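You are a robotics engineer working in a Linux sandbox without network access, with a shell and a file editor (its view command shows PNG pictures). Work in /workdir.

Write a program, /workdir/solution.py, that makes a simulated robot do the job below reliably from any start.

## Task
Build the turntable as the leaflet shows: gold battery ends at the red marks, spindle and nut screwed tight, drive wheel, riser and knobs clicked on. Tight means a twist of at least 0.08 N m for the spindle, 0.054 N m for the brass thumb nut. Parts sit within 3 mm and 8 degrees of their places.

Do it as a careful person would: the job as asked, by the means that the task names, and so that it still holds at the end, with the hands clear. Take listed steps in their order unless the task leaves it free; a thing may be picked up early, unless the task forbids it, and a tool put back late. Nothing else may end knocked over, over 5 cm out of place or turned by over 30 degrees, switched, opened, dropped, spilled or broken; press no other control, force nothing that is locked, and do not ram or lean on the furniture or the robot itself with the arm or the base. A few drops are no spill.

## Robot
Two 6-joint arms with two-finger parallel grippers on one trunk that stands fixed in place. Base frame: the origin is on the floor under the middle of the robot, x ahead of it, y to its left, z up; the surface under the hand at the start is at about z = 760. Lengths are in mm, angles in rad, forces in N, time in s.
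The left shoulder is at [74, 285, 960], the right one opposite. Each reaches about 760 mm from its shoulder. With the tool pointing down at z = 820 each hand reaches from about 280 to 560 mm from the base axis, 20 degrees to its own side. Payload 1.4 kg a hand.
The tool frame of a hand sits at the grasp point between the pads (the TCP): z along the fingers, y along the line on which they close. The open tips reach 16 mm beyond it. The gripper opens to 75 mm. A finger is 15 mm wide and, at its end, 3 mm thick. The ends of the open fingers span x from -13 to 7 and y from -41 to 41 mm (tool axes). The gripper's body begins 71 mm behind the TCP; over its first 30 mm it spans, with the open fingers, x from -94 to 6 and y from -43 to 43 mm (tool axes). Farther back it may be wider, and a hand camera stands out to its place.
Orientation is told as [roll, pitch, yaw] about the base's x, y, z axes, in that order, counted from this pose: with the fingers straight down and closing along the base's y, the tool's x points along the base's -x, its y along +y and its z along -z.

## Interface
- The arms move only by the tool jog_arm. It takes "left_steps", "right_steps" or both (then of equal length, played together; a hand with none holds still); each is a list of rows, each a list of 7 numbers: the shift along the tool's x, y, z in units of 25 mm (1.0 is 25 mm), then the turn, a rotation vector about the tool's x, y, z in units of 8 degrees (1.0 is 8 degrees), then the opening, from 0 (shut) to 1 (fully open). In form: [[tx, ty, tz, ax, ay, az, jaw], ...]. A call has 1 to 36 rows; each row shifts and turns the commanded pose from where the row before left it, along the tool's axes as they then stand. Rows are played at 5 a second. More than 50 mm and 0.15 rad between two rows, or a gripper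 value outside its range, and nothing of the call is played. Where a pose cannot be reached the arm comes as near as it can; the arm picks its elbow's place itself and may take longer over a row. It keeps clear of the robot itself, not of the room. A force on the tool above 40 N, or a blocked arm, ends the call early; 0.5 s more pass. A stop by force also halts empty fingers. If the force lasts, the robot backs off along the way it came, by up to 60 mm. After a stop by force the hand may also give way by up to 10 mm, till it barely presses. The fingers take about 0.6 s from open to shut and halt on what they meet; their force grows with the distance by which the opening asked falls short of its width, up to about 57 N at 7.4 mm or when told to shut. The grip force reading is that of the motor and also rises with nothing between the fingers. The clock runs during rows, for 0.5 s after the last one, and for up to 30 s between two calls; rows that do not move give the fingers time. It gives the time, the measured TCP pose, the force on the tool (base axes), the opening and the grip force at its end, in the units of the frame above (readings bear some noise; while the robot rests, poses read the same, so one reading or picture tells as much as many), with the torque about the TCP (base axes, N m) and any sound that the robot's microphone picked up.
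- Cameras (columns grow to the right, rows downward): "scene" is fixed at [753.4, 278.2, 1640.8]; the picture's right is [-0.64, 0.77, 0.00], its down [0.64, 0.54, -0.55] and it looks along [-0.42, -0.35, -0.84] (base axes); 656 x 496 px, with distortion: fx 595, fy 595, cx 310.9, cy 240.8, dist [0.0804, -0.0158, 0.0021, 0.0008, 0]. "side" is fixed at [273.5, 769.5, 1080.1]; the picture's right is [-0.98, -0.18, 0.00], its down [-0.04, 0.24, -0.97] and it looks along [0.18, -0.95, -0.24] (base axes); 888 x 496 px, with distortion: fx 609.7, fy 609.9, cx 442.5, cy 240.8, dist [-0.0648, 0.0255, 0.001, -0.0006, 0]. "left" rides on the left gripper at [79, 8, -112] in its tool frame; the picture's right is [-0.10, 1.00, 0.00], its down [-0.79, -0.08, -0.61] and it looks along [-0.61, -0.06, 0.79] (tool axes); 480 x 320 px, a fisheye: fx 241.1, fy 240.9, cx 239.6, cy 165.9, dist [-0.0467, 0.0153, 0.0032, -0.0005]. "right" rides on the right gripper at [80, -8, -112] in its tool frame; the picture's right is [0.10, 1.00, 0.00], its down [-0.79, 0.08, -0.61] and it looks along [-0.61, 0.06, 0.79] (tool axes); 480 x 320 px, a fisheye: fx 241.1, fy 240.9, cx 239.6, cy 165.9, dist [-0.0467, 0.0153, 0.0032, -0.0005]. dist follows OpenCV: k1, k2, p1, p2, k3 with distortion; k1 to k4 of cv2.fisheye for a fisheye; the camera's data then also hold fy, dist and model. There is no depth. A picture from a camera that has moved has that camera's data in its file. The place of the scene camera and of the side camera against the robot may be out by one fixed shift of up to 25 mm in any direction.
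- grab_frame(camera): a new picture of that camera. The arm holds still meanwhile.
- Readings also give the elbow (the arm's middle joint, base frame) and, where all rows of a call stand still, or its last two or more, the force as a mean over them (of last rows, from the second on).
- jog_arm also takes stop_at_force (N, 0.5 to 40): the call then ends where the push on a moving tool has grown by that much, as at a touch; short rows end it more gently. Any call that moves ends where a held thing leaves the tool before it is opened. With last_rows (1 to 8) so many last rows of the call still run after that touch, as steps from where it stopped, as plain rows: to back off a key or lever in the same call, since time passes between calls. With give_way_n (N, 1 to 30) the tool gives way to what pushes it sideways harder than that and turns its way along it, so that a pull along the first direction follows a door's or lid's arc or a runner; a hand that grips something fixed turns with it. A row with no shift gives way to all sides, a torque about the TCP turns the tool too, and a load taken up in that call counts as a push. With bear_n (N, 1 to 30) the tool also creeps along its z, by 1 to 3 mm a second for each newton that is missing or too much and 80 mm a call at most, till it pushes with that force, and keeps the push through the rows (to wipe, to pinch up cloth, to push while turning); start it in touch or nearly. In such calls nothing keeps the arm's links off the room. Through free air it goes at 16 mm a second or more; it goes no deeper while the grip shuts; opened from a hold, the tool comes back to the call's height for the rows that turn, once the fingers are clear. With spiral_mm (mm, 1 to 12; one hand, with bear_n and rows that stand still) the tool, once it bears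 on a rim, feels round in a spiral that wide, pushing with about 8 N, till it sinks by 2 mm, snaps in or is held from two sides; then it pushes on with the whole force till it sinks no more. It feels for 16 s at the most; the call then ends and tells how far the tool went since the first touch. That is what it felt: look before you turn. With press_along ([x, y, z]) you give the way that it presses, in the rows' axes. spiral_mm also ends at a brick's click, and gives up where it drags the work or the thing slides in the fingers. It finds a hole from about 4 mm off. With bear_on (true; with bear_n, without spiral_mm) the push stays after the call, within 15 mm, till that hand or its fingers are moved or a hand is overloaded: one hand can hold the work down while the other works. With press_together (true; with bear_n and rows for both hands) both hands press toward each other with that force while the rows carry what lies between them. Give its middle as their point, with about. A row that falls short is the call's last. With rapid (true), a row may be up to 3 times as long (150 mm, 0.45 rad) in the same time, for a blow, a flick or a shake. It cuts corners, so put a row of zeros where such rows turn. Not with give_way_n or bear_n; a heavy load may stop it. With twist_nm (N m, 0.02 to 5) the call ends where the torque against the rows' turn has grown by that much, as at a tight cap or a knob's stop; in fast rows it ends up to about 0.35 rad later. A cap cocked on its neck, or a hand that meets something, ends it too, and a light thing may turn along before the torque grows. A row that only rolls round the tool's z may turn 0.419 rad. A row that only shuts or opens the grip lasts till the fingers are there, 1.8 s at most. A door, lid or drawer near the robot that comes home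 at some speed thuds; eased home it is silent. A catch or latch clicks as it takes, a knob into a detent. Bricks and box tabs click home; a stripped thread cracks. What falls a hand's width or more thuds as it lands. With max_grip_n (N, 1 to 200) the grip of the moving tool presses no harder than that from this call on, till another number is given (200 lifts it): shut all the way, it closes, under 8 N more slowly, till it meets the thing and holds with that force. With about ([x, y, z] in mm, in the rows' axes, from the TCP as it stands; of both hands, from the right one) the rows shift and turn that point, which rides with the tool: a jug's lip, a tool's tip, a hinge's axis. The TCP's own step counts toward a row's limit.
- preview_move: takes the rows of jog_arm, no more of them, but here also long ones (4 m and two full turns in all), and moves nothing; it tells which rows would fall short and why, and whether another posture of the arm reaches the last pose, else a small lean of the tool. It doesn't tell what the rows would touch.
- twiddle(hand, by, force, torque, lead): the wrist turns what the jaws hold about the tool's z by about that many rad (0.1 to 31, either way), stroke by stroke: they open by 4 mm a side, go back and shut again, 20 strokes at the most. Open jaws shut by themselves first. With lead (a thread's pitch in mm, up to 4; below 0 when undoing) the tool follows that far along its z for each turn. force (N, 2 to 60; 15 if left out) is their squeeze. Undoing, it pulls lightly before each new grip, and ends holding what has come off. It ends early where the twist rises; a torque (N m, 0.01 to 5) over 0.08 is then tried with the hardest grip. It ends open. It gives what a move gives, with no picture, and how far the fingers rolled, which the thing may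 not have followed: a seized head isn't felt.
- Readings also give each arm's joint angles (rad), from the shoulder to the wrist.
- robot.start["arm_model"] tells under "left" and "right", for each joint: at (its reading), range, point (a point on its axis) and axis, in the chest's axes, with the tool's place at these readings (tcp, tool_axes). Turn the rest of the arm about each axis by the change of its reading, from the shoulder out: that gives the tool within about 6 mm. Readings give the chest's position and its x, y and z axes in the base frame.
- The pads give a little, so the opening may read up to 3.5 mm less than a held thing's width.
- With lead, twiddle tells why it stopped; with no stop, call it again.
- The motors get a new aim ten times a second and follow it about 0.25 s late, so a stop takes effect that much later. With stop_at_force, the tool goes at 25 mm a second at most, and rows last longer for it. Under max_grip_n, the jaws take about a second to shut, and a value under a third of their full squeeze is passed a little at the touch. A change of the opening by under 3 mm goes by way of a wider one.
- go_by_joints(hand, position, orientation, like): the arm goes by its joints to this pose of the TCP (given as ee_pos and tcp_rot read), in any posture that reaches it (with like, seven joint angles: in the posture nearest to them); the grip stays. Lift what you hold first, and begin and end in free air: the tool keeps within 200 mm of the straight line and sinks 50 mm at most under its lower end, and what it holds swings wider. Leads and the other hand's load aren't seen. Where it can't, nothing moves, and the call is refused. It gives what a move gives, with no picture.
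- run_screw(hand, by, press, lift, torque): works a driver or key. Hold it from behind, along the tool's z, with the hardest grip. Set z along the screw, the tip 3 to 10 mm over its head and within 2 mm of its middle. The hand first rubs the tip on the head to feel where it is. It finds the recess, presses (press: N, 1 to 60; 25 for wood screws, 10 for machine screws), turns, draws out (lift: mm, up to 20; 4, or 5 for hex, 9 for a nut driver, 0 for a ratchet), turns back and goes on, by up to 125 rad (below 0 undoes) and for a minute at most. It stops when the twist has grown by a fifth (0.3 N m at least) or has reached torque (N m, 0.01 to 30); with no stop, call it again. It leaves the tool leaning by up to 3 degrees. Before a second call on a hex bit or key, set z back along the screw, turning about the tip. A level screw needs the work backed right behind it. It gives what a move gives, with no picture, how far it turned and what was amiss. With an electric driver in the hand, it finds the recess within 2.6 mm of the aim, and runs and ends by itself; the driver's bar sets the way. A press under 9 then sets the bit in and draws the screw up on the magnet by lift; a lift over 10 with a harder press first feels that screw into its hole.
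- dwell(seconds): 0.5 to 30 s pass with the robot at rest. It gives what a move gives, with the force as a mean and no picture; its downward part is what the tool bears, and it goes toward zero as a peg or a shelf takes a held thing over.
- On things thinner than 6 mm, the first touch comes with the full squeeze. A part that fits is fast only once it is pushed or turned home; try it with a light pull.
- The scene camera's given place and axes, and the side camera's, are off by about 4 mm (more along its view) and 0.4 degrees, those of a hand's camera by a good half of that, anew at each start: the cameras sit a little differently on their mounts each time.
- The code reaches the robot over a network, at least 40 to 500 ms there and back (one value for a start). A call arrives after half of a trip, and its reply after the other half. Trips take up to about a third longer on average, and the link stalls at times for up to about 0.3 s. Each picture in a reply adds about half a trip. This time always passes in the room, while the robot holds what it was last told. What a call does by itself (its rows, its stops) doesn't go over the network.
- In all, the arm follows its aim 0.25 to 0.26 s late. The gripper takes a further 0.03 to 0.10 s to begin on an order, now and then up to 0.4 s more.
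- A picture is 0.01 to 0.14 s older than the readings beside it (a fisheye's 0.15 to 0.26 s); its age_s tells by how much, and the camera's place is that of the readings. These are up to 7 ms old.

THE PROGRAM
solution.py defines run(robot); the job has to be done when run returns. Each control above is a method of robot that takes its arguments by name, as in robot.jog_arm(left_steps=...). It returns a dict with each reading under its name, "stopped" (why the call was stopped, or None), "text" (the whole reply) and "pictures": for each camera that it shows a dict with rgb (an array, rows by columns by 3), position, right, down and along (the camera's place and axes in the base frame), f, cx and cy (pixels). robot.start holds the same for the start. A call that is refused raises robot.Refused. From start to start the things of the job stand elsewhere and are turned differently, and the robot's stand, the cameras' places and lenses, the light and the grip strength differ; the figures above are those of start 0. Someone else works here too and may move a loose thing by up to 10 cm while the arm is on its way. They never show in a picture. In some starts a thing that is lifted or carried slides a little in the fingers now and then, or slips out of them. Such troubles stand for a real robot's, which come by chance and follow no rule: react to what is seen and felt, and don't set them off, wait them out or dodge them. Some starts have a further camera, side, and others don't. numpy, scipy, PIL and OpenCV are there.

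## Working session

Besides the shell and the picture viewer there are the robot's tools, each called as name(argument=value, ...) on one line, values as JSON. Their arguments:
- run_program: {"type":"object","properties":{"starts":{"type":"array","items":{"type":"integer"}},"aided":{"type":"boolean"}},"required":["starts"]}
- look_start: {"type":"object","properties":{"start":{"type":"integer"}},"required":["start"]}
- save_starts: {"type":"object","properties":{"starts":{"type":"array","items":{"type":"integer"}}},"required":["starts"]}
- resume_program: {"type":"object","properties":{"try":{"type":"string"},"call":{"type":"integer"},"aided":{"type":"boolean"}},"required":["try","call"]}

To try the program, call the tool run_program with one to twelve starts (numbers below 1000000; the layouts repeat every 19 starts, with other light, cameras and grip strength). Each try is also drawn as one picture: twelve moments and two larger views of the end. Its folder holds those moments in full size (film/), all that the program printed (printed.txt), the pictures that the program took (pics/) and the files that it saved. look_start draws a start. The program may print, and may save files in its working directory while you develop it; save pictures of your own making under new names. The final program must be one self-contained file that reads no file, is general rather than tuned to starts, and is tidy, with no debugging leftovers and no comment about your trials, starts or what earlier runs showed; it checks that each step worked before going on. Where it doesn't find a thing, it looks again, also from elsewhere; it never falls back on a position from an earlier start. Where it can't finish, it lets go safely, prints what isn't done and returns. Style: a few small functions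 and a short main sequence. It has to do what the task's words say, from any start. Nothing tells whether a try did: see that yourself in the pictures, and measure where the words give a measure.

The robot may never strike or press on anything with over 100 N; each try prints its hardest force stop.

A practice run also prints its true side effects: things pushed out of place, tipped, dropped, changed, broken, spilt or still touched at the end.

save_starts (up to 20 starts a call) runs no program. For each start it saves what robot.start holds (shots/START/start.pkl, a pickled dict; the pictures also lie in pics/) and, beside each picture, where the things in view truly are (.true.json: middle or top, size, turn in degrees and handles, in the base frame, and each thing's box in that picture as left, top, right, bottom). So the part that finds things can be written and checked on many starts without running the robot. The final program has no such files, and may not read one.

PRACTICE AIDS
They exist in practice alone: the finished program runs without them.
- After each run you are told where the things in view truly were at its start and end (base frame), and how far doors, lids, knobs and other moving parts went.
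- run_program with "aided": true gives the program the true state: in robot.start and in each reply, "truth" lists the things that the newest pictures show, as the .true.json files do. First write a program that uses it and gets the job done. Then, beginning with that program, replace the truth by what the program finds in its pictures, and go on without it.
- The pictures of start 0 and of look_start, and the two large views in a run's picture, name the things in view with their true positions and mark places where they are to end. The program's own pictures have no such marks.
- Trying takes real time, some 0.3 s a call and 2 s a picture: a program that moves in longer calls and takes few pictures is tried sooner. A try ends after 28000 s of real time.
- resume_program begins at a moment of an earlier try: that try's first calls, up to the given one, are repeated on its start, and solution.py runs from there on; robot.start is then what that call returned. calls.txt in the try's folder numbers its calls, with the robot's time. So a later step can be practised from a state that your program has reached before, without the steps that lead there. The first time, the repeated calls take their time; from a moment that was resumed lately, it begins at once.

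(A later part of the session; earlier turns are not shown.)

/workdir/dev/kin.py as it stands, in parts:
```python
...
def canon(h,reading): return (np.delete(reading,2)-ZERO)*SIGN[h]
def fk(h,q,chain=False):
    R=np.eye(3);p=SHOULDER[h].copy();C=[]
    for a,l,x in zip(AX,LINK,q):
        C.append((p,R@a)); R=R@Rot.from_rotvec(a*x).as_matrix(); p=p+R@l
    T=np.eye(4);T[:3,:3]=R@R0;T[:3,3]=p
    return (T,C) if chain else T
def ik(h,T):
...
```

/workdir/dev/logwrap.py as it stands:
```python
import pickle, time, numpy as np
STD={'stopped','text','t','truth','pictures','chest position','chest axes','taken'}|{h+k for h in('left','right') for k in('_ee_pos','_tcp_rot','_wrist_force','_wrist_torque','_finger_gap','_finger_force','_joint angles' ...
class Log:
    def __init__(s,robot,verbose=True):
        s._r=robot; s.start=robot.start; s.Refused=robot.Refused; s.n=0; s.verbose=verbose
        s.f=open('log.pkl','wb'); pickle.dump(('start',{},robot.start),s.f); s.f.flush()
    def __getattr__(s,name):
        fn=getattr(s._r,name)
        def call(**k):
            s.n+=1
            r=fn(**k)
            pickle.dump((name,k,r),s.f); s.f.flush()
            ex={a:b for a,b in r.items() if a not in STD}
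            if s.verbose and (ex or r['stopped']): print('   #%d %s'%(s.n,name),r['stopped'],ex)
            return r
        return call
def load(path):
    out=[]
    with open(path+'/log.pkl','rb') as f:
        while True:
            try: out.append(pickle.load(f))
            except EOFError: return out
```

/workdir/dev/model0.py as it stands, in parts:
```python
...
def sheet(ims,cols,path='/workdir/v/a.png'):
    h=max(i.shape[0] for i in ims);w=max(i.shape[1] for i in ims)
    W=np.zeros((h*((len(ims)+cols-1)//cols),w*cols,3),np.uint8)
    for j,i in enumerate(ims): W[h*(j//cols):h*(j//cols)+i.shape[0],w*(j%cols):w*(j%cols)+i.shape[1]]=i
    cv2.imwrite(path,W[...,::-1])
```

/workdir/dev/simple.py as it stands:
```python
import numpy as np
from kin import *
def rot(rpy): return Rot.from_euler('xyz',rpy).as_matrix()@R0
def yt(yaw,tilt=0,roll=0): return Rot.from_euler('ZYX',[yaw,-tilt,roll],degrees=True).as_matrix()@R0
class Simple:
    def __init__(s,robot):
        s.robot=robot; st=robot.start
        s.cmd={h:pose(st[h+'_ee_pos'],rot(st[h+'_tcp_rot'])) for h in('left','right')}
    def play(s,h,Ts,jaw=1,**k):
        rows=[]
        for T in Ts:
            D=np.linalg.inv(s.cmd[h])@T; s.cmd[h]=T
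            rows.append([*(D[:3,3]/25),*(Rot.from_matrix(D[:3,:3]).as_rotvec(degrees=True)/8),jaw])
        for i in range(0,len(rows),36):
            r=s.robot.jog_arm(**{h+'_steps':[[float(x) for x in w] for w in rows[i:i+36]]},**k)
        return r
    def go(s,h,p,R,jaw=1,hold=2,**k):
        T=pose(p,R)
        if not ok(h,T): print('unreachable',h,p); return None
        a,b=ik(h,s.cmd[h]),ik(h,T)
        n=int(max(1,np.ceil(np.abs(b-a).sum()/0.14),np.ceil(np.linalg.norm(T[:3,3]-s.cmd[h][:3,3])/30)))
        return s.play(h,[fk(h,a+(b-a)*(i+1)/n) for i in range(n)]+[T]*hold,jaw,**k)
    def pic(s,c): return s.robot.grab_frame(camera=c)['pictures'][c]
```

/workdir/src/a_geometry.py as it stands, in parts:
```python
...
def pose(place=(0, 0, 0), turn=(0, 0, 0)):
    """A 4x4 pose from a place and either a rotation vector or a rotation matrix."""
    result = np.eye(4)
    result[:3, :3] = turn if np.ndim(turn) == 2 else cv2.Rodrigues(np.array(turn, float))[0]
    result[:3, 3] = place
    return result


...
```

```bash
cd /workdir
cat > dev/t10.py <<'E'
import sys; sys.path.insert(0,'/workdir/dev')
import pickle,kin,numpy as np
from logwrap import load
from simple import rot
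np.set_printoptions(precision=2,suppress=True,linewidth=190)
def J(h,q):
    T,C=kin.fk(h,q,True); return np.array([np.r_[np.cross(a,T[:3,3]-p)/1000,a] for p,a in C]).T
for s in(12,2):
    d=f'/workdir/runs/006_start{s}'; L=load(d); rec=pickle.load(open(d+'/rec.pkl','rb'))
    E={};TAU=[];DQ=[]
    for tag,h,n,q,shot in rec:
        if h!='left': continue
        r=L[n][2]; qr=kin.canon(h,r[h+'_joint angles']); e=np.degrees(q-qr)
        w=np.r_[r.get(h+'_mean force',r[h+'_wrist_force']),r[h+'_wrist_torque']]; tau=J(h,qr).T@w
        E.setdefault(tag,[]).append((e,np.degrees(qr),w,kin.fk(h,q)[:3,3]-r[h+'_ee_pos'],r[h+'_ee_pos'],tau))
        TAU.append(tau);DQ.append(np.radians(e))
    TAU=np.array(TAU);DQ=np.array(DQ)
    print('kp',[np.polyfit(DQ[:,j],-TAU[:,j],1) for j in range(6)],[round(np.corrcoef(DQ[:,j],TAU[:,j])[0,1],2) for j in range(6)])
    if s==12:
        for e in E['tri']: print(e[0],e[1]-E['tri'][0][1],e[3])
    for t in('dither0','dither1'): a=np.array([np.r_[e[0],e[3]] for e in E[t]]); print(t,a.mean(0),a.std(0))
    a=np.array([e[0] for e in E['step']]); m=np.diff([e[1] for e in E['step']],axis=0)
    print('step',[(np.mean(abs(a[1:,j][abs(m[:,j])>.15])).round(2).item(),np.std(abs(a[1:,j][abs(m[:,j])>.15])).round(2).item()) for j in range(6)])
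    if s==12:
      for e in E['press']: print(e[0],e[2],e[3],e[4])
E
python3 dev/t10.py
```

```text
kp [array([ 9.9 , -0.04]), array([54.78,  0.17]), array([67.35,  0.13]), array([10.95,  0.02]), array([6.19, 0.02]), array([ 1.54, -0.  ])] [np.float64(-0.3), np.float64(-0.89), np.float64(-0.89), np.float64(-0.67), np.float64(-0.32), np.float64(-0.29)]
[ 0.35 -0.55  0.29  0.31  0.2   0.38] [0. 0. 0. 0. 0. 0.] [-0.84  3.78  1.88]
[ 0.05 -0.65  0.16  0.41  0.35  0.48] [ 0.4   0.    0.23  0.   -0.06  0.  ] [-1.44  1.81  3.17]
[ 0.04 -0.58  0.09  0.51  0.45  0.58] [ 0.52 -0.17  0.4   0.   -0.06  0.  ] [-1.05  2.34  3.05]
[ 0.25 -0.68  0.19  0.15  0.15  0.4 ] [ 0.4  -0.17  0.4   0.46  0.34  0.29] [0.34 2.07 3.33]
[ 0.24 -0.78  0.29  0.25  0.37  0.5 ] [ 0.52 -0.17  0.4   0.46  0.23  0.29] [-0.17  2.79  3.21]
[ 0.34 -0.59  0.1   0.35  0.3   0.25] [ 0.52 -0.46  0.69  0.46  0.4   0.63] [0.32 3.32 2.69]
[ 0.15 -0.69  0.2   0.11  0.45  0.35] [ 0.8  -0.46  0.69  0.8   0.34  0.63] [0.2  2.24 2.67]
[ 0.25 -0.67  0.3   0.21  0.38  0.28] [ 0.8  -0.57  0.69  0.8   0.52  0.8 ] [-0.32  2.85  2.35]
[ 0.35 -0.6  -0.11  0.31  0.37  0.15] [ 0.8  -0.74  1.2   0.8   0.63  1.03] [1.66 2.37 3.63]
[ 0.28 -0.59 -0.01  0.41  0.47  0.25] [ 0.97 -0.86  1.2   0.8   0.63  1.03] [0.73 2.49 3.62]
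[ 0.38 -0.57 -0.03  0.45  0.39  0.06] [ 0.97 -0.97  1.32  0.86  0.8   1.32] [0.3 3.2 3.4]
[ 0.48 -0.56 -0.04  0.55  0.15  0.16] [ 0.97 -1.09  1.43  0.86  1.15  1.32] [0.67 3.01 3.38]
[ 0.35 -0.66  0.    0.25  0.25  0.26] [ 1.2  -1.09  1.49  1.26  1.15  1.32] [0.83 2.72 3.47]
[ 0.45 -0.7   0.1   0.35  0.18  0.08] [ 1.2  -1.15  1.49  1.26  1.32  1.6 ] [0.69 3.13 3.65]
[ 0.49 -0.8   0.2   0.45  0.28  0.18] [ 1.26 -1.15  1.49  1.26  1.32  1.6 ] [0.05 3.83 3.53]
[ 0.25 -0.67 -0.04  0.21  0.38  0.16] [ 1.6  -1.38  1.83  1.6   1.32  1.72] [1.   2.34 3.72]
[ 0.29 -0.66  0.06  0.31  0.48  0.38] [ 1.66 -1.49  1.83  1.6   1.32  1.6 ] [0.46 3.04 3.3 ]
[ 0.45 -0.76  0.16  0.35  0.06 -0.04] [ 1.6  -1.49  1.83  1.66  1.83  2.12] [0.2  3.14 3.59]
[ 0.49 -0.69  0.2   0.45  0.16  0.18] [ 1.66 -1.66  1.89  1.66  1.83  2.01] [-0.05  3.64  2.87]
[ 0.36 -0.9   0.3   0.32  0.26  0.05] [ 1.89 -1.55  1.89  1.89  1.83  2.23] [-0.21  3.43  3.35]
[ 0.29 -0.77  0.29  0.42  0.36  0.26] [ 2.06 -1.78  2.01  1.89  1.83  2.12] [-1.27  3.53  3.04]
[ 0.39 -0.87  0.39  0.    0.18 -0.04] [ 2.06 -1.78  2.01  2.41  2.12  2.52] [0.07 3.02 3.23]
[ 0.49 -0.97  0.49  0.1   0.28  0.18] [ 2.06 -1.78  2.01  2.41  2.12  2.41] [-0.5   4.01  3.01]
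[ 0.36 -0.78  0.3   0.2   0.38  0.28] [ 2.29 -2.06  2.29  2.41  2.12  2.41] [0.13 3.4  2.9 ]
[ 0.35 -0.48  0.06  0.3   0.36  0.15] [ 2.41 -2.46  2.64  2.41  2.23  2.64] [0.56 3.28 2.28]
[ 0.45 -0.58  0.1   0.    0.18 -0.04] [ 2.41 -2.46  2.69  2.81  2.52  2.92] [1.58 2.87 2.57]
[ 0.35 -0.48 -0.   -0.1   0.08 -0.14] [ 2.41 -2.46  2.69  2.81  2.52  2.92] [2.16 1.88 2.68]
[ 0.25 -0.38 -0.1  -0.08  0.15 -0.13] [ 2.41 -2.46  2.69  2.69  2.35  2.81] [2.53 1.   2.6 ]
[ 0.15 -0.28 -0.2  -0.18  0.05 -0.23] [ 2.41 -2.46  2.69  2.69  2.35  2.81] [3.   0.11 2.61]
[ 0.05 -0.18 -0.3  -0.28 -0.05 -0.33] [ 2.41 -2.46  2.69  2.69  2.35  2.81] [ 3.27 -0.78  2.43]
[ 0.06 -0.08 -0.4  -0.38 -0.15 -0.31] [ 2.29 -2.46  2.69  2.69  2.35  2.69] [ 4.13 -1.17  2.44]
[ 0.08  0.02 -0.5  -0.48 -0.25 -0.53] [ 2.18 -2.46  2.69  2.69  2.35  2.81] [ 4.59 -1.97  2.25]
[ 0.09  0.12 -0.54 -0.18 -0.35 -0.63] [ 2.06 -2.46  2.64  2.29  2.35  2.81] [ 3.55 -1.56  2.07]
[ 0.05  0.1  -0.64 -0.17 -0.45 -0.73] [ 2.01 -2.35  2.64  2.18  2.35  2.81] [ 3.7  -2.56  2.09]
[-0.05  0.2  -0.63 -0.27 -0.55 -0.54] [ 2.01 -2.35  2.52  2.18  2.35  2.52] [ 3.66 -2.66  1.3 ]
[-0.04  0.3  -0.61 -0.37 -0.65 -0.64] [ 1.89 -2.35  2.41  2.18  2.35  2.52] [ 3.6  -3.16  0.72]
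[ 0.09  0.4  -0.6  -0.35 -0.75 -0.62] [ 1.66 -2.35  2.29  2.06  2.35  2.41] [ 3.45 -3.17  0.43]
[-0.01  0.5  -0.53 -0.4  -0.05 -0.44] [ 1.66 -2.35  2.12  2.01  1.55  2.12] [ 3.29 -1.67 -0.75]
[-0.11  0.6  -0.63 -0.38 -0.15 -0.54] [ 1.66 -2.35  2.12  1.89  1.55  2.12] [ 3.73 -2.38 -0.53]
[-0.15  0.53 -0.5   0.03 -0.25 -0.41] [ 1.6  -2.18  1.89  1.38  1.55  1.89] [ 1.77 -1.79 -0.72]
[-0.14  0.63 -0.6  -0.07 -0.35 -0.51] [ 1.49 -2.18  1.89  1.38  1.55  1.89] [ 2.3 -2.5 -0.7]
[-0.01  0.62 -0.7  -0.17 -0.22 -0.44] [ 1.26 -2.06  1.89  1.38  1.32  1.72] [ 3.53 -2.31 -0.28]
[-0.05  0.54 -0.51 -0.27 -0.32 -0.54] [ 1.2  -1.89  1.6   1.38  1.32  1.72] [ 2.56 -2.33 -0.77]
[-0.15  0.53 -0.61 -0.25 -0.13 -0.41] [ 1.2  -1.78  1.6   1.26  1.03  1.49] [ 3.08 -2.85 -0.25]
[-0.25  0.63 -0.71 -0.35 -0.23 -0.51] [ 1.2  -1.78  1.6   1.26  1.03  1.49] [ 3.5  -3.86 -0.43]
[-0.12  0.84 -0.7  -0.16 -0.45 -0.61] [ 0.97 -1.89  1.49  0.97  1.15  1.49] [ 3.22 -2.78 -1.31]
[-0.11  0.71 -0.8  -0.26 -0.21 -0.42] [ 0.86 -1.66  1.49  0.97  0.8   1.2 ] [ 3.83 -3.01 -0.49]
[-0.15  0.64 -0.5  -0.36 -0.31 -0.64] [ 0.8  -1.49  1.09  0.97  0.8   1.32] [ 2.74 -2.83 -0.97]
[-0.25  0.63 -0.6  -0.35 -0.23 -0.51] [ 0.8  -1.38  1.09  0.86  0.63  1.09] [ 3.25 -3.56 -0.65]
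[-0.12  0.73 -0.7  -0.28 -0.33 -0.55] [ 0.57 -1.38  1.09  0.69  0.63  1.03] [ 3.36 -3.19 -0.83]
[-0.16  0.71 -0.62 -0.38 -0.43 -0.65] [ 0.52 -1.26  0.92  0.69  0.63  1.03] [ 3.26 -3.32 -1.12]
[-0.26  0.64 -0.72 -0.48 -0.3  -0.52] [ 0.52 -1.09  0.92  0.69  0.4   0.8 ] [ 3.55 -3.75 -0.4 ]
[-0.13  0.74 -0.71 -0.29 -0.4  -0.62] [ 0.29 -1.09  0.8   0.4   0.4   0.8 ] [ 3.55 -3.48 -0.88]
[-0.12  0.5  -0.52 -0.39 -0.33 -0.55] [ 0.17 -0.74  0.52  0.4   0.23  0.63] [ 2.94 -2.92 -0.55]
[-0.16  0.6  -0.51  0.14 -0.43 -0.42] [ 0.11 -0.74  0.4  -0.23  0.23  0.4 ] [ 0.93 -2.45 -1.13]
dither0 [ 0.15 -0.09 -0.11  0.08 -0.02 -0.02  0.94  0.65  1.02] [0.09 0.21 0.15 0.17 0.12 0.08 0.9  0.69 0.87]
dither1 [ 0.21 -0.08 -0.09 -0.   -0.01 -0.05  1.05  0.87  0.75] [0.1  0.12 0.15 0.11 0.13 0.07 0.76 0.61 0.29]
step [(0.27, 0.22), (0.74, 0.17), (0.4, 0.2), (0.28, 0.16), (0.3, 0.14), (0.29, 0.16)]
[ 0.69  0.68  0.27 -0.23 -0.18 -0.69] [ 0.01 -0.53  0.55  0.01  0.03  0.01] [-2.3  3.4 -3.6] [324.3, 261.6, 815.6]
[ 0.69  0.68  0.26 -0.22 -0.18 -0.69] [ 0.   -0.2   0.63 -0.01  0.02 -0.02] [-2.5  3.2 -3.9] [324.5, 261.8, 813.9]
[ 0.69  0.62  0.31 -0.27 -0.18 -0.69] [ 0.14 -0.52  0.77 -0.01  0.04  0.01] [-2.6  3.5 -4. ] [324.6, 261.5, 812.0]
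[ 0.69  0.51  0.35 -0.2  -0.18 -0.69] [ 0.47 -0.23  0.47 -0.02  0.01  0.04] [-2.5  3.1 -3.5] [324.5, 261.9, 809.5]
[ 0.69  0.52  0.51 -0.37 -0.18 -0.58] [-0.11  0.02  0.97  0.    0.    0.03] [-3.3  3.3 -3.9] [325.3, 261.7, 807.9]
[ 0.69  0.53  0.37 -0.18 -0.18 -0.69] [-0.22  0.03  1.04  0.01 -0.01 -0.01] [-3.2  3.2 -3.3] [325.2, 261.8, 805.3]
[ 0.69  0.54  0.41 -0.34 -0.18 -0.58] [-0.62 -0.34  0.76  0.    0.04  0.04] [-2.2  3.  -3.2] [324.2, 262.0, 803.2]
[ 0.58  0.62  0.44 -0.28 -0.18 -0.58] [ 0.34 -0.59  1.01 -0.03  0.   -0.01] [-3.2  3.2 -4.1] [325.2, 261.8, 802.1]
[ 0.69  0.64  0.41 -0.26 -0.18 -0.58] [-0.08 -0.36  1.14  0.02  0.02  0.02] [-3.3  3.2 -4. ] [325.3, 261.8, 800.0]
[ 0.58  0.66  0.32 -0.19 -0.18 -0.58] [ 0.32 -0.14  0.58 -0.02 -0.02  0.03] [-3.   3.1 -3.7] [325.0, 261.9, 797.7]
[ 0.58  0.34  0.45 -0.35 -0.18 -0.58] [-0.14 -0.3   0.75  0.02  0.01  0.01] [-2.8  2.8 -3. ] [324.8, 262.2, 795.0]
[ 0.58  0.48  0.52 -0.28 -0.18 -0.58] [-0.36 -0.47  0.83 -0.04  0.02  0.04] [-3.7  3.1 -3.8] [325.7, 261.9, 793.8]
[ 0.58  0.57  0.36 -0.21 -0.18 -0.58] [ 0.05 -0.45  0.86 -0.01  0.01  0.01] [-3.2  3.1 -3.7] [325.2, 261.9, 791.7]
[ 0.58  0.6   0.49 -0.25 -0.18 -0.58] [-0.75 -0.2   0.74 -0.04 -0.01  0.  ] [-3.2  3.  -3.9] [325.2, 262.0, 789.9]
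[ 0.58  0.64  0.49 -0.29 -0.18 -0.58] [-0.14 -0.13  0.95 -0.01 -0.01  0.04] [-3.5  3.  -3.9] [325.5, 262.0, 787.9]
[ 0.58  0.56  0.61 -0.33 -0.18 -0.58] [-0.15 -0.23  0.66 -0.02  0.01  0.04] [-3.9  2.9 -4.4] [325.9, 262.1, 786.4]
[ 0.58  0.6   0.61 -0.37 -0.18 -0.58] [ 0.14 -0.67  2.65  0.03 -0.01  0.01] [-4.3  2.8 -4.3] [326.3, 262.2, 784.3]
[ 0.58  0.94  0.72 -0.76 -0.18 -0.58] [ 0.61 -0.52  4.86  0.01  0.01  0.02] [-4.6  2.9 -6. ] [326.6, 262.1, 784.0]
[ 0.58  1.15  0.82 -1.08 -0.18 -0.58] [ 0.26 -0.34  6.11  0.02  0.   -0.01] [-4.6  3.2 -7.4] [326.6, 261.8, 783.4]
[ 0.58  1.49  0.92 -1.41 -0.18 -0.58] [ 0.06 -0.7   7.61  0.05 -0.01  0.01] [-4.7  3.1 -9.2] [326.7, 261.9, 783.2]
[ 0.58  1.72  0.91 -1.84 -0.18 -0.58] [ 0.07 -0.42  8.34  0.05 -0.02  0.02] [ -4.7   3.2 -10.9] [326.7, 261.8, 782.9]
[ 0.58  2.06  1.   -2.16 -0.18 -0.58] [-0.09 -0.46  9.86  0.03 -0.01  0.01] [ -4.7   3.3 -12.8] [326.7, 261.7, 782.8]
[ 0.58  2.29  1.09 -2.54 -0.18 -0.58] [-0.03 -0.37 11.69  0.   -0.02  0.  ] [ -4.7   3.3 -14.5] [326.7, 261.7, 782.5]
[ 0.58  2.63  1.18 -2.98 -0.18 -0.58] [-0.29 -0.45 13.08  0.04 -0.07  0.01] [ -4.8   3.2 -16.2] [326.8, 261.8, 782.2]
[ 0.58  2.93  1.26 -3.3  -0.18 -0.58] [-0.7   0.02 14.13  0.03 -0.06  0.02] [ -4.8   3.2 -18. ] [326.8, 261.8, 782.0]
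[ 0.58  3.28  1.34 -3.73 -0.18 -0.58] [-0.59 -0.27 15.33  0.03 -0.05 -0.01] [ -4.8   3.2 -19.8] [326.8, 261.8, 781.8]
[ 0.58  3.52  1.42 -4.16 -0.13 -0.58] [-0.89 -0.01 16.96  0.02 -0.02  0.01] [ -4.7   3.1 -21.6] [326.7, 261.9, 781.6]
[ 0.58  3.87  1.49 -4.47 -0.13 -0.58] [-0.55 -0.12 17.86  0.   -0.05  0.04] [ -4.7   3.1 -23.4] [326.7, 261.9, 781.4]
[ 0.58  4.12  1.56 -4.9  -0.13 -0.58] [-0.81 -0.1  20.06  0.06 -0.03  0.01] [ -4.7   3.1 -25.1] [326.7, 261.9, 781.1]
[ 0.58  4.48  1.63 -5.33 -0.13 -0.58] [-0.42  0.1  21.56 -0.03 -0.06  0.01] [ -4.7   3.2 -26.7] [326.7, 261.8, 780.7]
[ 0.58  4.73  1.8  -5.75 -0.13 -0.58] [-0.91  0.39 22.64  0.04 -0.06  0.01] [ -4.7   3.2 -28.6] [326.7, 261.8, 780.6]
[ 0.58  4.73  1.8  -5.75 -0.13 -0.58] [-0.52  0.01 22.53  0.   -0.05  0.01] [ -4.7   3.2 -28.6] [326.7, 261.8, 780.6]
[ 0.58  4.19  1.71 -5.23 -0.13 -0.58] [-0.58  0.21 20.61  0.04 -0.04 -0.02] [ -4.7   3.2 -25.8] [326.7, 261.8, 780.8]
[ 0.58  3.76  1.72 -4.7  -0.13 -0.58] [-0.55  0.26 17.94  0.04 -0.02  0.01] [ -4.7   3.2 -23.2] [326.7, 261.8, 781.2]
[ 0.47  3.23  1.61 -4.11 -0.13 -0.58] [-0.05 -0.09 15.71  0.03 -0.01  0.01] [ -4.7   3.2 -20.5] [326.7, 261.8, 781.5]
[ 0.47  2.81  1.49 -3.58 -0.13 -0.58] [ 0.42 -0.23 13.95  0.04 -0.02  0.04] [ -4.7   3.1 -17.9] [326.7, 261.9, 781.9]
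[ 0.47  2.29  1.36 -3.05 -0.13 -0.47] [ 0.45 -0.19 12.31  0.03  0.    0.02] [ -4.8   3.1 -15.4] [326.8, 261.9, 782.4]
[ 0.47  1.89  1.34 -2.39 -0.01 -0.58] [ 0.39 -0.4   9.9   0.    0.   -0.04] [ -4.8   3.4 -12.8] [326.8, 261.6, 782.8]
[ 0.58  1.43  1.2  -1.85 -0.01 -0.58] [ 0.71 -0.31  7.84  0.02  0.02  0.  ] [ -4.8   3.4 -10.1] [326.8, 261.6, 783.1]
[ 0.47  0.93  1.05 -1.25 -0.01 -0.58] [ 0.81 -0.26  6.32  0.04 -0.02  0.08] [-4.7  3.3 -7.4] [326.7, 261.7, 783.4]
[ 0.47  0.54  0.89 -0.82 -0.01 -0.58] [ 1.41 -0.64  4.26  0.01  0.    0.06] [-4.5  3.1 -5. ] [326.5, 261.9, 784.0]
[ 0.47  0.05  0.78 -0.33 -0.01 -0.58] [ 1.23 -0.57  2.3   0.02  0.04  0.  ] [-4.1  3.  -2.5] [326.1, 262.0, 784.5]
[ 0.47 -0.33  0.6   0.21 -0.01 -0.47] [ 0.78 -0.51  0.67  0.03  0.01  0.01] [-3.9  3.   0.3] [325.9, 262.0, 784.7]
[ 0.47 -0.69  0.42  0.36 -0.01 -0.47] [ 0.77 -0.38 -0.85 -0.04  0.    0.02] [-2.   2.8  2.4] [324.0, 262.2, 785.6]
[ 0.47 -0.77  0.23  0.34 -0.01 -0.47] [ 1.62  0.02 -0.98 -0.05  0.   -0.02] [-0.8  2.4  3.1] [322.8, 262.6, 787.9]
[ 0.47 -0.83  0.03  0.44 -0.01 -0.47] [ 0.75 -0.27 -0.67  0.01  0.02  0.02] [0.7 2.6 3.7] [321.3, 262.4, 790.3]
[ 0.47 -0.84 -0.06  0.47 -0.01 -0.47] [ 0.54  0.14 -0.54 -0.02 -0.06  0.02] [1.3 2.3 4.1] [320.7, 262.7, 792.9]
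[ 0.47 -0.89 -0.28  0.46 -0.01 -0.47] [ 0.03  0.04 -0.67 -0.01 -0.01  0.01] [2.8 2.1 4.6] [319.2, 262.9, 795.4]
[ 0.47 -0.71 -0.39  0.33 -0.01 -0.47] [-0.3  -0.37 -0.84  0.01  0.01 -0.01] [3.8 2.2 4.5] [318.2, 262.8, 798.5]
[ 0.47 -0.98 -0.45  0.48 -0.01 -0.47] [-0.33 -0.38 -0.98  0.01  0.01 -0.01] [3.8 1.9 5.6] [318.2, 263.1, 800.4]
[ 0.47 -0.9  -0.46  0.58 -0.01 -0.47] [-0.23 -0.26 -1.55 -0.03 -0.03 -0.02] [3.9 1.9 5.7] [318.1, 263.1, 803.3]
[ 0.47 -0.81 -0.42  0.46 -0.01 -0.47] [ 0.47 -0.43 -0.93 -0.01  0.01 -0.01] [3.7 2.3 5. ] [318.3, 262.7, 807.0]
kp [array([14.97,  0.02]), array([52.68,  0.25]), array([52.85,  0.11]), array([13.85,  0.03]), array([5.6 , 0.03]), array([ 0.62, -0.  ])] [np.float64(-0.36), np.float64(-0.86), np.float64(-0.8), np.float64(-0.7), np.float64(-0.26), np.float64(-0.09)]
dither0 [-0.02 -0.18 -0.12  0.02 -0.03  0.06  0.53 -0.61  1.75] [0.11 0.21 0.18 0.18 0.07 0.07 0.8  0.72 0.98]
dither1 [-0.02 -0.16 -0.06  0.08 -0.01  0.01  0.05 -0.36  1.26] [0.06 0.17 0.16 0.21 0.1  0.1  0.81 0.54 0.92]
step [(0.31, 0.15), (0.8, 0.22), (0.48, 0.23), (0.33, 0.21), (0.29, 0.16), (0.32, 0.14)]
```

```bash
cd /workdir; cat > dev/t11.py <<'E'
import sys; sys.path.insert(0,'/workdir/dev')
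import pickle,kin,numpy as np
from logwrap import load
from simple import rot
np.set_printoptions(precision=2,suppress=True,linewidth=190)
def J(h,q):
    T,C=kin.fk(h,q,True); return np.array([np.r_[np.cross(a,T[:3,3]-p)/1000,a] for p,a in C]).T
for s in(12,2):
    d=f'/workdir/runs/006_start{s}'; L=load(d); rec=pickle.load(open(d+'/rec.pkl','rb'))
    i=0
    for tag,h,n,q,shot in rec:
        if h!='left' or tag not in('press','tri'): continue
        i+=1
        if i%5: continue
        r=L[n][2]; qr=kin.ik(h,kin.pose(r[h+'_ee_pos'],rot(r[h+'_tcp_rot']))); e=np.degrees(q-qr)
        w=np.r_[r.get(h+'_mean force',r[h+'_wrist_force']),r[h+'_wrist_torque']]; tau=-J(h,qr).T@w
        print(tag,e,tau,w,r[h+'_ee_pos'],r[h+'_tcp_rot'])
    print(L[n][2]['text'])
E
python3 dev/t11.py
```

```text
tri [ 0.29 -0.76  0.23  0.27  0.34  0.44] [ 0.45  0.24  0.5   0.27  0.21 -0.02] [ 0.5  -1.6   0.5   0.01  0.02 -0.03] [369.7, 140.5, 876.3] [-0.011, -0.269, -0.558]
tri [ 0.27 -0.58 -0.12  0.46  0.37  0.17] [-0.12 -0.24  0.06  0.18 -0.05  0.01] [ 1.   -0.1  -0.9   0.    0.03  0.  ] [366.7, 146.4, 876.3] [-0.007, -0.26, -0.535]
tri [ 0.46 -0.74  0.11  0.48  0.3   0.15] [ 0.01 -0.09  0.37  0.38  0.02 -0.03] [ 1.4  -0.8  -0.7  -0.01  0.    0.03] [365.2, 150.6, 876.8] [0.0, -0.252, -0.52]
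tri [ 0.36 -0.83  0.25  0.31  0.33  0.07] [ 0.11 -0.08 -0.07 -0.02  0.03  0.03] [-0.1  -0.2  -0.2   0.02  0.01 -0.04] [363.2, 156.5, 877.4] [0.005, -0.241, -0.499]
tri [ 0.37 -0.48  0.06  0.27  0.43  0.22] [ 0.02  0.26  0.59  0.34 -0.    0.02] [ 1.3  -0.6   0.5   0.01  0.01 -0.02] [360.1, 162.1, 878.9] [0.01, -0.234, -0.484]
tri [ 0.04 -0.15 -0.36 -0.22  0.08 -0.27] [-0.02 -0.01  0.04 -0.01  0.   -0.02] [ 0.2  -0.1   0.1   0.02  0.06  0.02] [358.8, 162.9, 878.5] [0.01, -0.229, -0.48]
tri [ 0.01  0.24 -0.58 -0.31 -0.46 -0.57] [ 0.04  0.01 -0.13 -0.13  0.04 -0.01] [-0.5   0.1   0.2  -0.01  0.02  0.  ] [360.7, 159.3, 879.2] [0.012, -0.239, -0.492]
tri [-0.06  0.55 -0.53  0.   -0.29 -0.5 ] [-0.07 -0.2  -0.36 -0.2  -0.06 -0.03] [-0.6   0.4  -0.4   0.04  0.    0.04] [364.8, 152.9, 880.8] [0.004, -0.26, -0.51]
tri [-0.26  0.68 -0.74 -0.34 -0.27 -0.57] [-0.07 -0.06 -0.56 -0.43 -0.1   0.01] [-1.6   1.    0.2   0.05 -0.05  0.01] [365.2, 149.4, 880.1] [-0.003, -0.262, -0.523]
tri [-0.12  0.76 -0.76 -0.24 -0.36 -0.59] [ 0.12 -0.09 -0.53 -0.39  0.05 -0.04] [-1.7   0.4   0.1   0.   -0.02  0.02] [367.4, 143.1, 880.1] [-0.007, -0.274, -0.543]
tri [-0.14  0.6  -0.52  0.06 -0.42 -0.42] [-0.08 -0.02 -0.33 -0.25 -0.06 -0.02] [-1.    0.7   0.1   0.   -0.05  0.03] [371.8, 136.7, 880.0] [-0.01, -0.29, -0.564]
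press [ 0.61  0.5   0.56 -0.38 -0.14 -0.61] [-0.03  0.22  0.11 -0.07  0.   -0.03] [-0.11  0.02  0.97  0.    0.    0.03] [325.3, 261.7, 807.9] [0.001, -0.012, 0.0]
press [ 0.62  0.65  0.32 -0.18 -0.21 -0.62] [-0.01  0.22  0.25  0.08  0.04 -0.04] [ 0.32 -0.14  0.58 -0.02 -0.02  0.03] [325.0, 261.9, 797.7] [0.002, -0.014, 0.0]
press [ 0.59  0.63  0.42 -0.27 -0.21 -0.59] [-0.    0.23  0.1  -0.06  0.04 -0.05] [-0.14 -0.13  0.95 -0.01 -0.01  0.04] [325.5, 262.0, 787.9] [0.002, -0.014, 0.0]
press [ 0.59  1.42  0.87 -1.4  -0.23 -0.59] [ 0.17  1.93  1.13 -0.26  0.1  -0.04] [ 0.06 -0.7   7.61  0.05 -0.01  0.01] [326.7, 261.9, 783.2] [0.002, -0.016, 0.0]
press [ 0.6   2.93  1.29 -3.33 -0.23 -0.6 ] [ 0.    3.46  1.74 -0.68  0.04 -0.02] [-0.7   0.02 14.13  0.03 -0.06  0.02] [326.8, 261.8, 782.0] [0.002, -0.016, 0.0]
press [ 0.54  4.44  1.66 -5.3  -0.1  -0.54] [-0.02  5.36  2.87 -0.91  0.12 -0.01] [-0.42  0.1  21.56 -0.03 -0.06  0.01] [326.7, 261.8, 780.7] [0.0, -0.014, 0.0]
press [ 0.53  3.22  1.58 -4.12 -0.08 -0.53] [ 0.02  3.92  2.17 -0.64  0.07 -0.01] [-0.05 -0.09 15.71  0.03 -0.01  0.01] [326.7, 261.8, 781.5] [0.0, -0.012, 0.0]
press [ 0.55  0.94  1.02 -1.28 -0.08 -0.55] [-0.04  1.74  1.25 -0.04  0.02 -0.09] [ 0.81 -0.26  6.32  0.04 -0.02  0.08] [326.7, 261.7, 783.4] [0.0, -0.012, 0.0]
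press [ 0.47 -0.87  0.34  0.28 -0.09 -0.47] [-0.05  0.04  0.53  0.44  0.01  0.02] [ 1.62  0.02 -0.98 -0.05  0.   -0.02] [322.8, 262.6, 787.9] [0.002, 0.004, 0.0]
press [ 0.44 -1.   -0.4   0.47 -0.   -0.44] [ 0.12 -0.29 -0.27 -0.03  0.06 -0.01] [-0.33 -0.38 -0.98  0.01  0.01 -0.01] [318.2, 263.1, 800.4] [0.002, 0.016, 0.0]
t: 275.6
left_ee_pos: [318.3, 262.7, 807.0]
left_tcp_rot: [0.002, 0.014, 0.0]
left_wrist_force: [0.4, -1.0, -0.5]
left_mean force: [0.47, -0.43, -0.93]
left_wrist_torque: [-0.01, 0.01, -0.01]
left_finger_gap: 0.0
left_finger_force: 39.4
left_joint angles: [0.122, 0.361, 0.0, 2.138, 0.656, 1.571, 0.122]
left_elbow: [173.0, 286.1, 1207.0]
right_ee_pos: [260.6, -460.7, 1020.1]
right_tcp_rot: [-0.002, 0.0, 0.002]
right_wrist_force: [0.1, -0.2, -0.9]
right_mean force: [-0.23, 0.22, 0.02]
right_wrist_torque: [-0.01, 0.0, -0.02]
right_finger_gap: 75.0
right_finger_force: 0.0
right_joint angles: [-0.581, 0.087, 0.0, 1.574, 1.478, 1.573, -0.581]
right_elbow: [95.9, -324.2, 1222.9]
left joints allow a turn about the tool's z of: [2.269, -1.92]
chest position: [0.0, -0.1, 960.0]
chest axes: [[1.0, 0.0, 0.0], [0.0, 1.0, 0.0], [0.0, 0.0, 1.0]]
tri [ 0.37 -0.99  0.53  0.25  0.26  0.2 ] [-0.36  0.22  0.33  0.21 -0.13  0.04] [ 1.    0.4   0.3  -0.03 -0.03  0.  ] [419.1, 88.6, 874.6] [-0.011, -0.269, -0.555]
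tri [ 0.15 -0.71  0.05 -0.01  0.36  0.18] [ 0.24  0.24  0.58  0.42  0.11 -0.03] [ 1.1  -1.3   0.2  -0.02 -0.02  0.  ] [415.6, 97.4, 875.2] [-0.007, -0.252, -0.533]
tri [ 0.25 -0.95  0.44  0.01  0.36  0.07] [ 0.11  0.12  0.21  0.13  0.07 -0.03] [ 0.3  -0.5   0.2  -0.02  0.01  0.01] [415.5, 101.9, 876.3] [-0.001, -0.246, -0.515]
tri [ 0.22 -0.62  0.    0.1   0.45  0.31] [-0.   -0.17  0.07  0.17  0.03 -0.04] [ 0.6  -0.4  -0.6  -0.02  0.01  0.03] [412.8, 108.8, 877.6] [0.005, -0.237, -0.501]
tri [ 0.36 -0.53 -0.14  0.07  0.22 -0.12] [ 0.19 -0.2   0.24  0.36  0.04  0.03] [ 1.1  -1.   -0.9   0.02 -0.03 -0.04] [410.3, 114.6, 878.5] [0.014, -0.227, -0.478]
tri [ 0.1  -0.22 -0.43 -0.02 -0.04 -0.24] [ 0.02  0.27  0.5   0.29  0.03 -0.05] [ 1.   -0.7   0.5  -0.01  0.02  0.04] [411.0, 113.9, 878.7] [0.014, -0.231, -0.482]
tri [-0.31  0.26 -0.43 -0.14 -0.12 -0.16] [-0.05 -0.02  0.17  0.14 -0.03 -0.01] [ 0.7  -0.3  -0.1   0.03  0.03  0.02] [414.2, 110.6, 880.9] [0.009, -0.246, -0.494]
tri [-0.29  0.71 -0.71 -0.18 -0.23 -0.27] [ 0.12 -0.37 -0.69 -0.45  0.05 -0.03] [-1.6   0.5  -0.5   0.02  0.04  0.01] [414.8, 105.2, 881.7] [0.004, -0.257, -0.51]
tri [-0.49  0.54 -0.29 -0.36 -0.24 -0.23] [ 0.05  0.07 -0.01 -0.04 -0.01 -0.01] [-0.3   0.    0.2   0.02 -0.03  0.01] [418.0, 99.8, 881.5] [-0.002, -0.267, -0.525]
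tri [-0.45  0.75 -0.58 -0.28 -0.11 -0.16] [-0.16 -0.22 -0.5  -0.33 -0.06  0.  ] [-1.    1.   -0.3  -0.01  0.    0.01] [418.2, 93.6, 880.7] [-0.01, -0.276, -0.545]
tri [-0.43  0.57 -0.41 -0.38 -0.39 -0.34] [ 0.12  0.13 -0.38 -0.43  0.03  0.  ] [-1.7   0.7   0.7   0.02 -0.01 -0.01] [419.9, 87.8, 879.3] [-0.012, -0.283, -0.56]
press [ 0.27  0.48  0.52 -0.29  0.   -0.27] [ 0.    0.19  0.14 -0.01 -0.01 -0.04] [ 0.11 -0.14  0.62  0.04  0.01  0.03] [375.0, 212.5, 808.3] [-0.003, -0.012, 0.0]
press [ 0.26  0.51  0.37 -0.23 -0.04 -0.38] [ 0.03  0.17  0.04 -0.08  0.03 -0.  ] [-0.14 -0.06  0.67  0.    0.02  0.  ] [374.5, 212.7, 797.9] [-0.002, -0.011, 0.002]
press [ 0.19  0.5   0.57 -0.23  0.03 -0.3 ] [-0.06  0.5   0.41  0.06  0.   -0.01] [ 0.51  0.03  1.38 -0.01  0.01  0.01] [376.0, 212.6, 788.4] [-0.004, -0.014, 0.002]
press [ 0.17  1.33  0.68 -1.18  0.03 -0.29] [ 0.07  2.13  1.2  -0.22  0.13 -0.07] [ 0.24 -0.44  6.84  0.01  0.03  0.05] [375.6, 212.8, 783.8] [-0.004, -0.014, 0.002]
press [ 0.13  2.56  1.22 -3.06  0.06 -0.24] [ 0.08  3.37  1.41 -0.76  0.15 -0.03] [-1.07 -0.06 11.7   0.04  0.04  0.03] [375.7, 213.0, 783.1] [-0.004, -0.012, 0.002]
press [ 0.13  4.    1.51 -4.78  0.06 -0.25] [ 0.01  4.91  2.07 -1.08  0.19 -0.02] [-1.45  0.28 16.99  0.01  0.05  0.03] [375.6, 213.0, 782.7] [-0.004, -0.012, 0.002]
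press [ 0.09  3.03  1.31 -3.58  0.17 -0.21] [-0.05  4.07  1.97 -0.68  0.15 -0.03] [-0.35  0.17 13.61  0.    0.05  0.03] [375.7, 212.9, 783.2] [-0.006, -0.012, 0.002]
press [ 0.06  1.    0.71 -0.96  0.17 -0.18] [ 0.07  1.66  1.06 -0.08  0.13 -0.05] [ 0.65 -0.51  5.16  0.    0.06  0.03] [375.7, 213.1, 784.0] [-0.006, -0.012, 0.002]
press [ 0.1  -0.91  0.    0.55  0.21 -0.22] [ 0.04 -0.17 -0.04  0.08  0.02 -0.02] [ 0.11 -0.18 -0.7  -0.01 -0.01  0.01] [371.3, 213.8, 785.8] [-0.002, 0.007, 0.002]
press [ 0.12 -0.91 -0.7   0.58  0.13 -0.23] [-0.08 -0.39 -0.32 -0.04 -0.01 -0.02] [-0.35  0.27 -1.11 -0.03  0.    0.03] [367.1, 214.9, 798.8] [0.002, 0.018, 0.002]
t: 259.8
left_ee_pos: [367.8, 215.2, 804.5]
left_tcp_rot: [0.002, 0.016, 0.004]
left_wrist_force: [-0.4, -0.7, -0.1]
left_mean force: [-0.75, 0.07, -1.09]
left_wrist_torque: [0.02, -0.02, -0.02]
left_finger_gap: 0.0
left_finger_force: 36.3
left_joint angles: [0.236, 0.546, 0.0, 1.861, 0.75, 1.569, 0.237]
left_elbow: [212.8, 263.0, 1185.9]
right_ee_pos: [260.0, -461.9, 1019.1]
right_tcp_rot: [-0.005, -0.002, -0.007]
right_wrist_force: [-0.2, -0.2, 1.0]
right_mean force: [-0.31, -0.48, 0.28]
right_wrist_torque: [0.02, 0.0, -0.02]
right_finger_gap: 74.7
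right_finger_force: 0.0
right_joint angles: [-0.583, 0.086, 0.0, 1.581, 1.471, 1.574, -0.578]
right_elbow: [95.0, -323.0, 1223.2]
left joints allow a turn about the tool's z of: [2.443, -1.92]
chest position: [0.0, 0.2, 960.2]
chest axes: [[1.0, 0.0, 0.0], [0.0, 1.0, 0.0], [0.0, 0.0, 1.0]]
```

```bash
cd /workdir
cat > dev/t12.py <<'E'
import sys; sys.path.insert(0,'/workdir/dev')
from model0 import *
import pickle
from logwrap import load
d='/workdir/runs/006_start12'; L=load(d); rec=pickle.load(open(d+'/rec.pkl','rb')); ims=[]
for tag,h,n,q,shot in rec:
    if tag=='jaw' and h=='left':
        print(L[n][2][h+'_finger_gap'],L[n][2][h+'_finger_force'])
        im=L[n+1][2]['pictures'][h]['rgb'][110:320,80:410]
        im=((cv2.resize(im,None,fx=3,fy=3,interpolation=cv2.INTER_CUBIC)/255)**.6*255).astype(np.uint8)
        for x in range(100,410,50): cv2.putText(im,str(x),((x-80)*3,12),0,.4,(255,255,0)); im[:8,(x-80)*3+1]=255
        for y in range(150,320,50): cv2.putText(im,str(y),(0,(y-110)*3),0,.4,(255,255,0)); im[(y-110)*3+1,:8]=255
        ims.append(im)
sheet(ims[:6],2)
E
python3 dev/t12.py
```

```text
75.0 0.0
56.0 0.0
38.0 0.1
23.0 0.0
11.0 0.0
0.0 42.9
75.0 0.0
```

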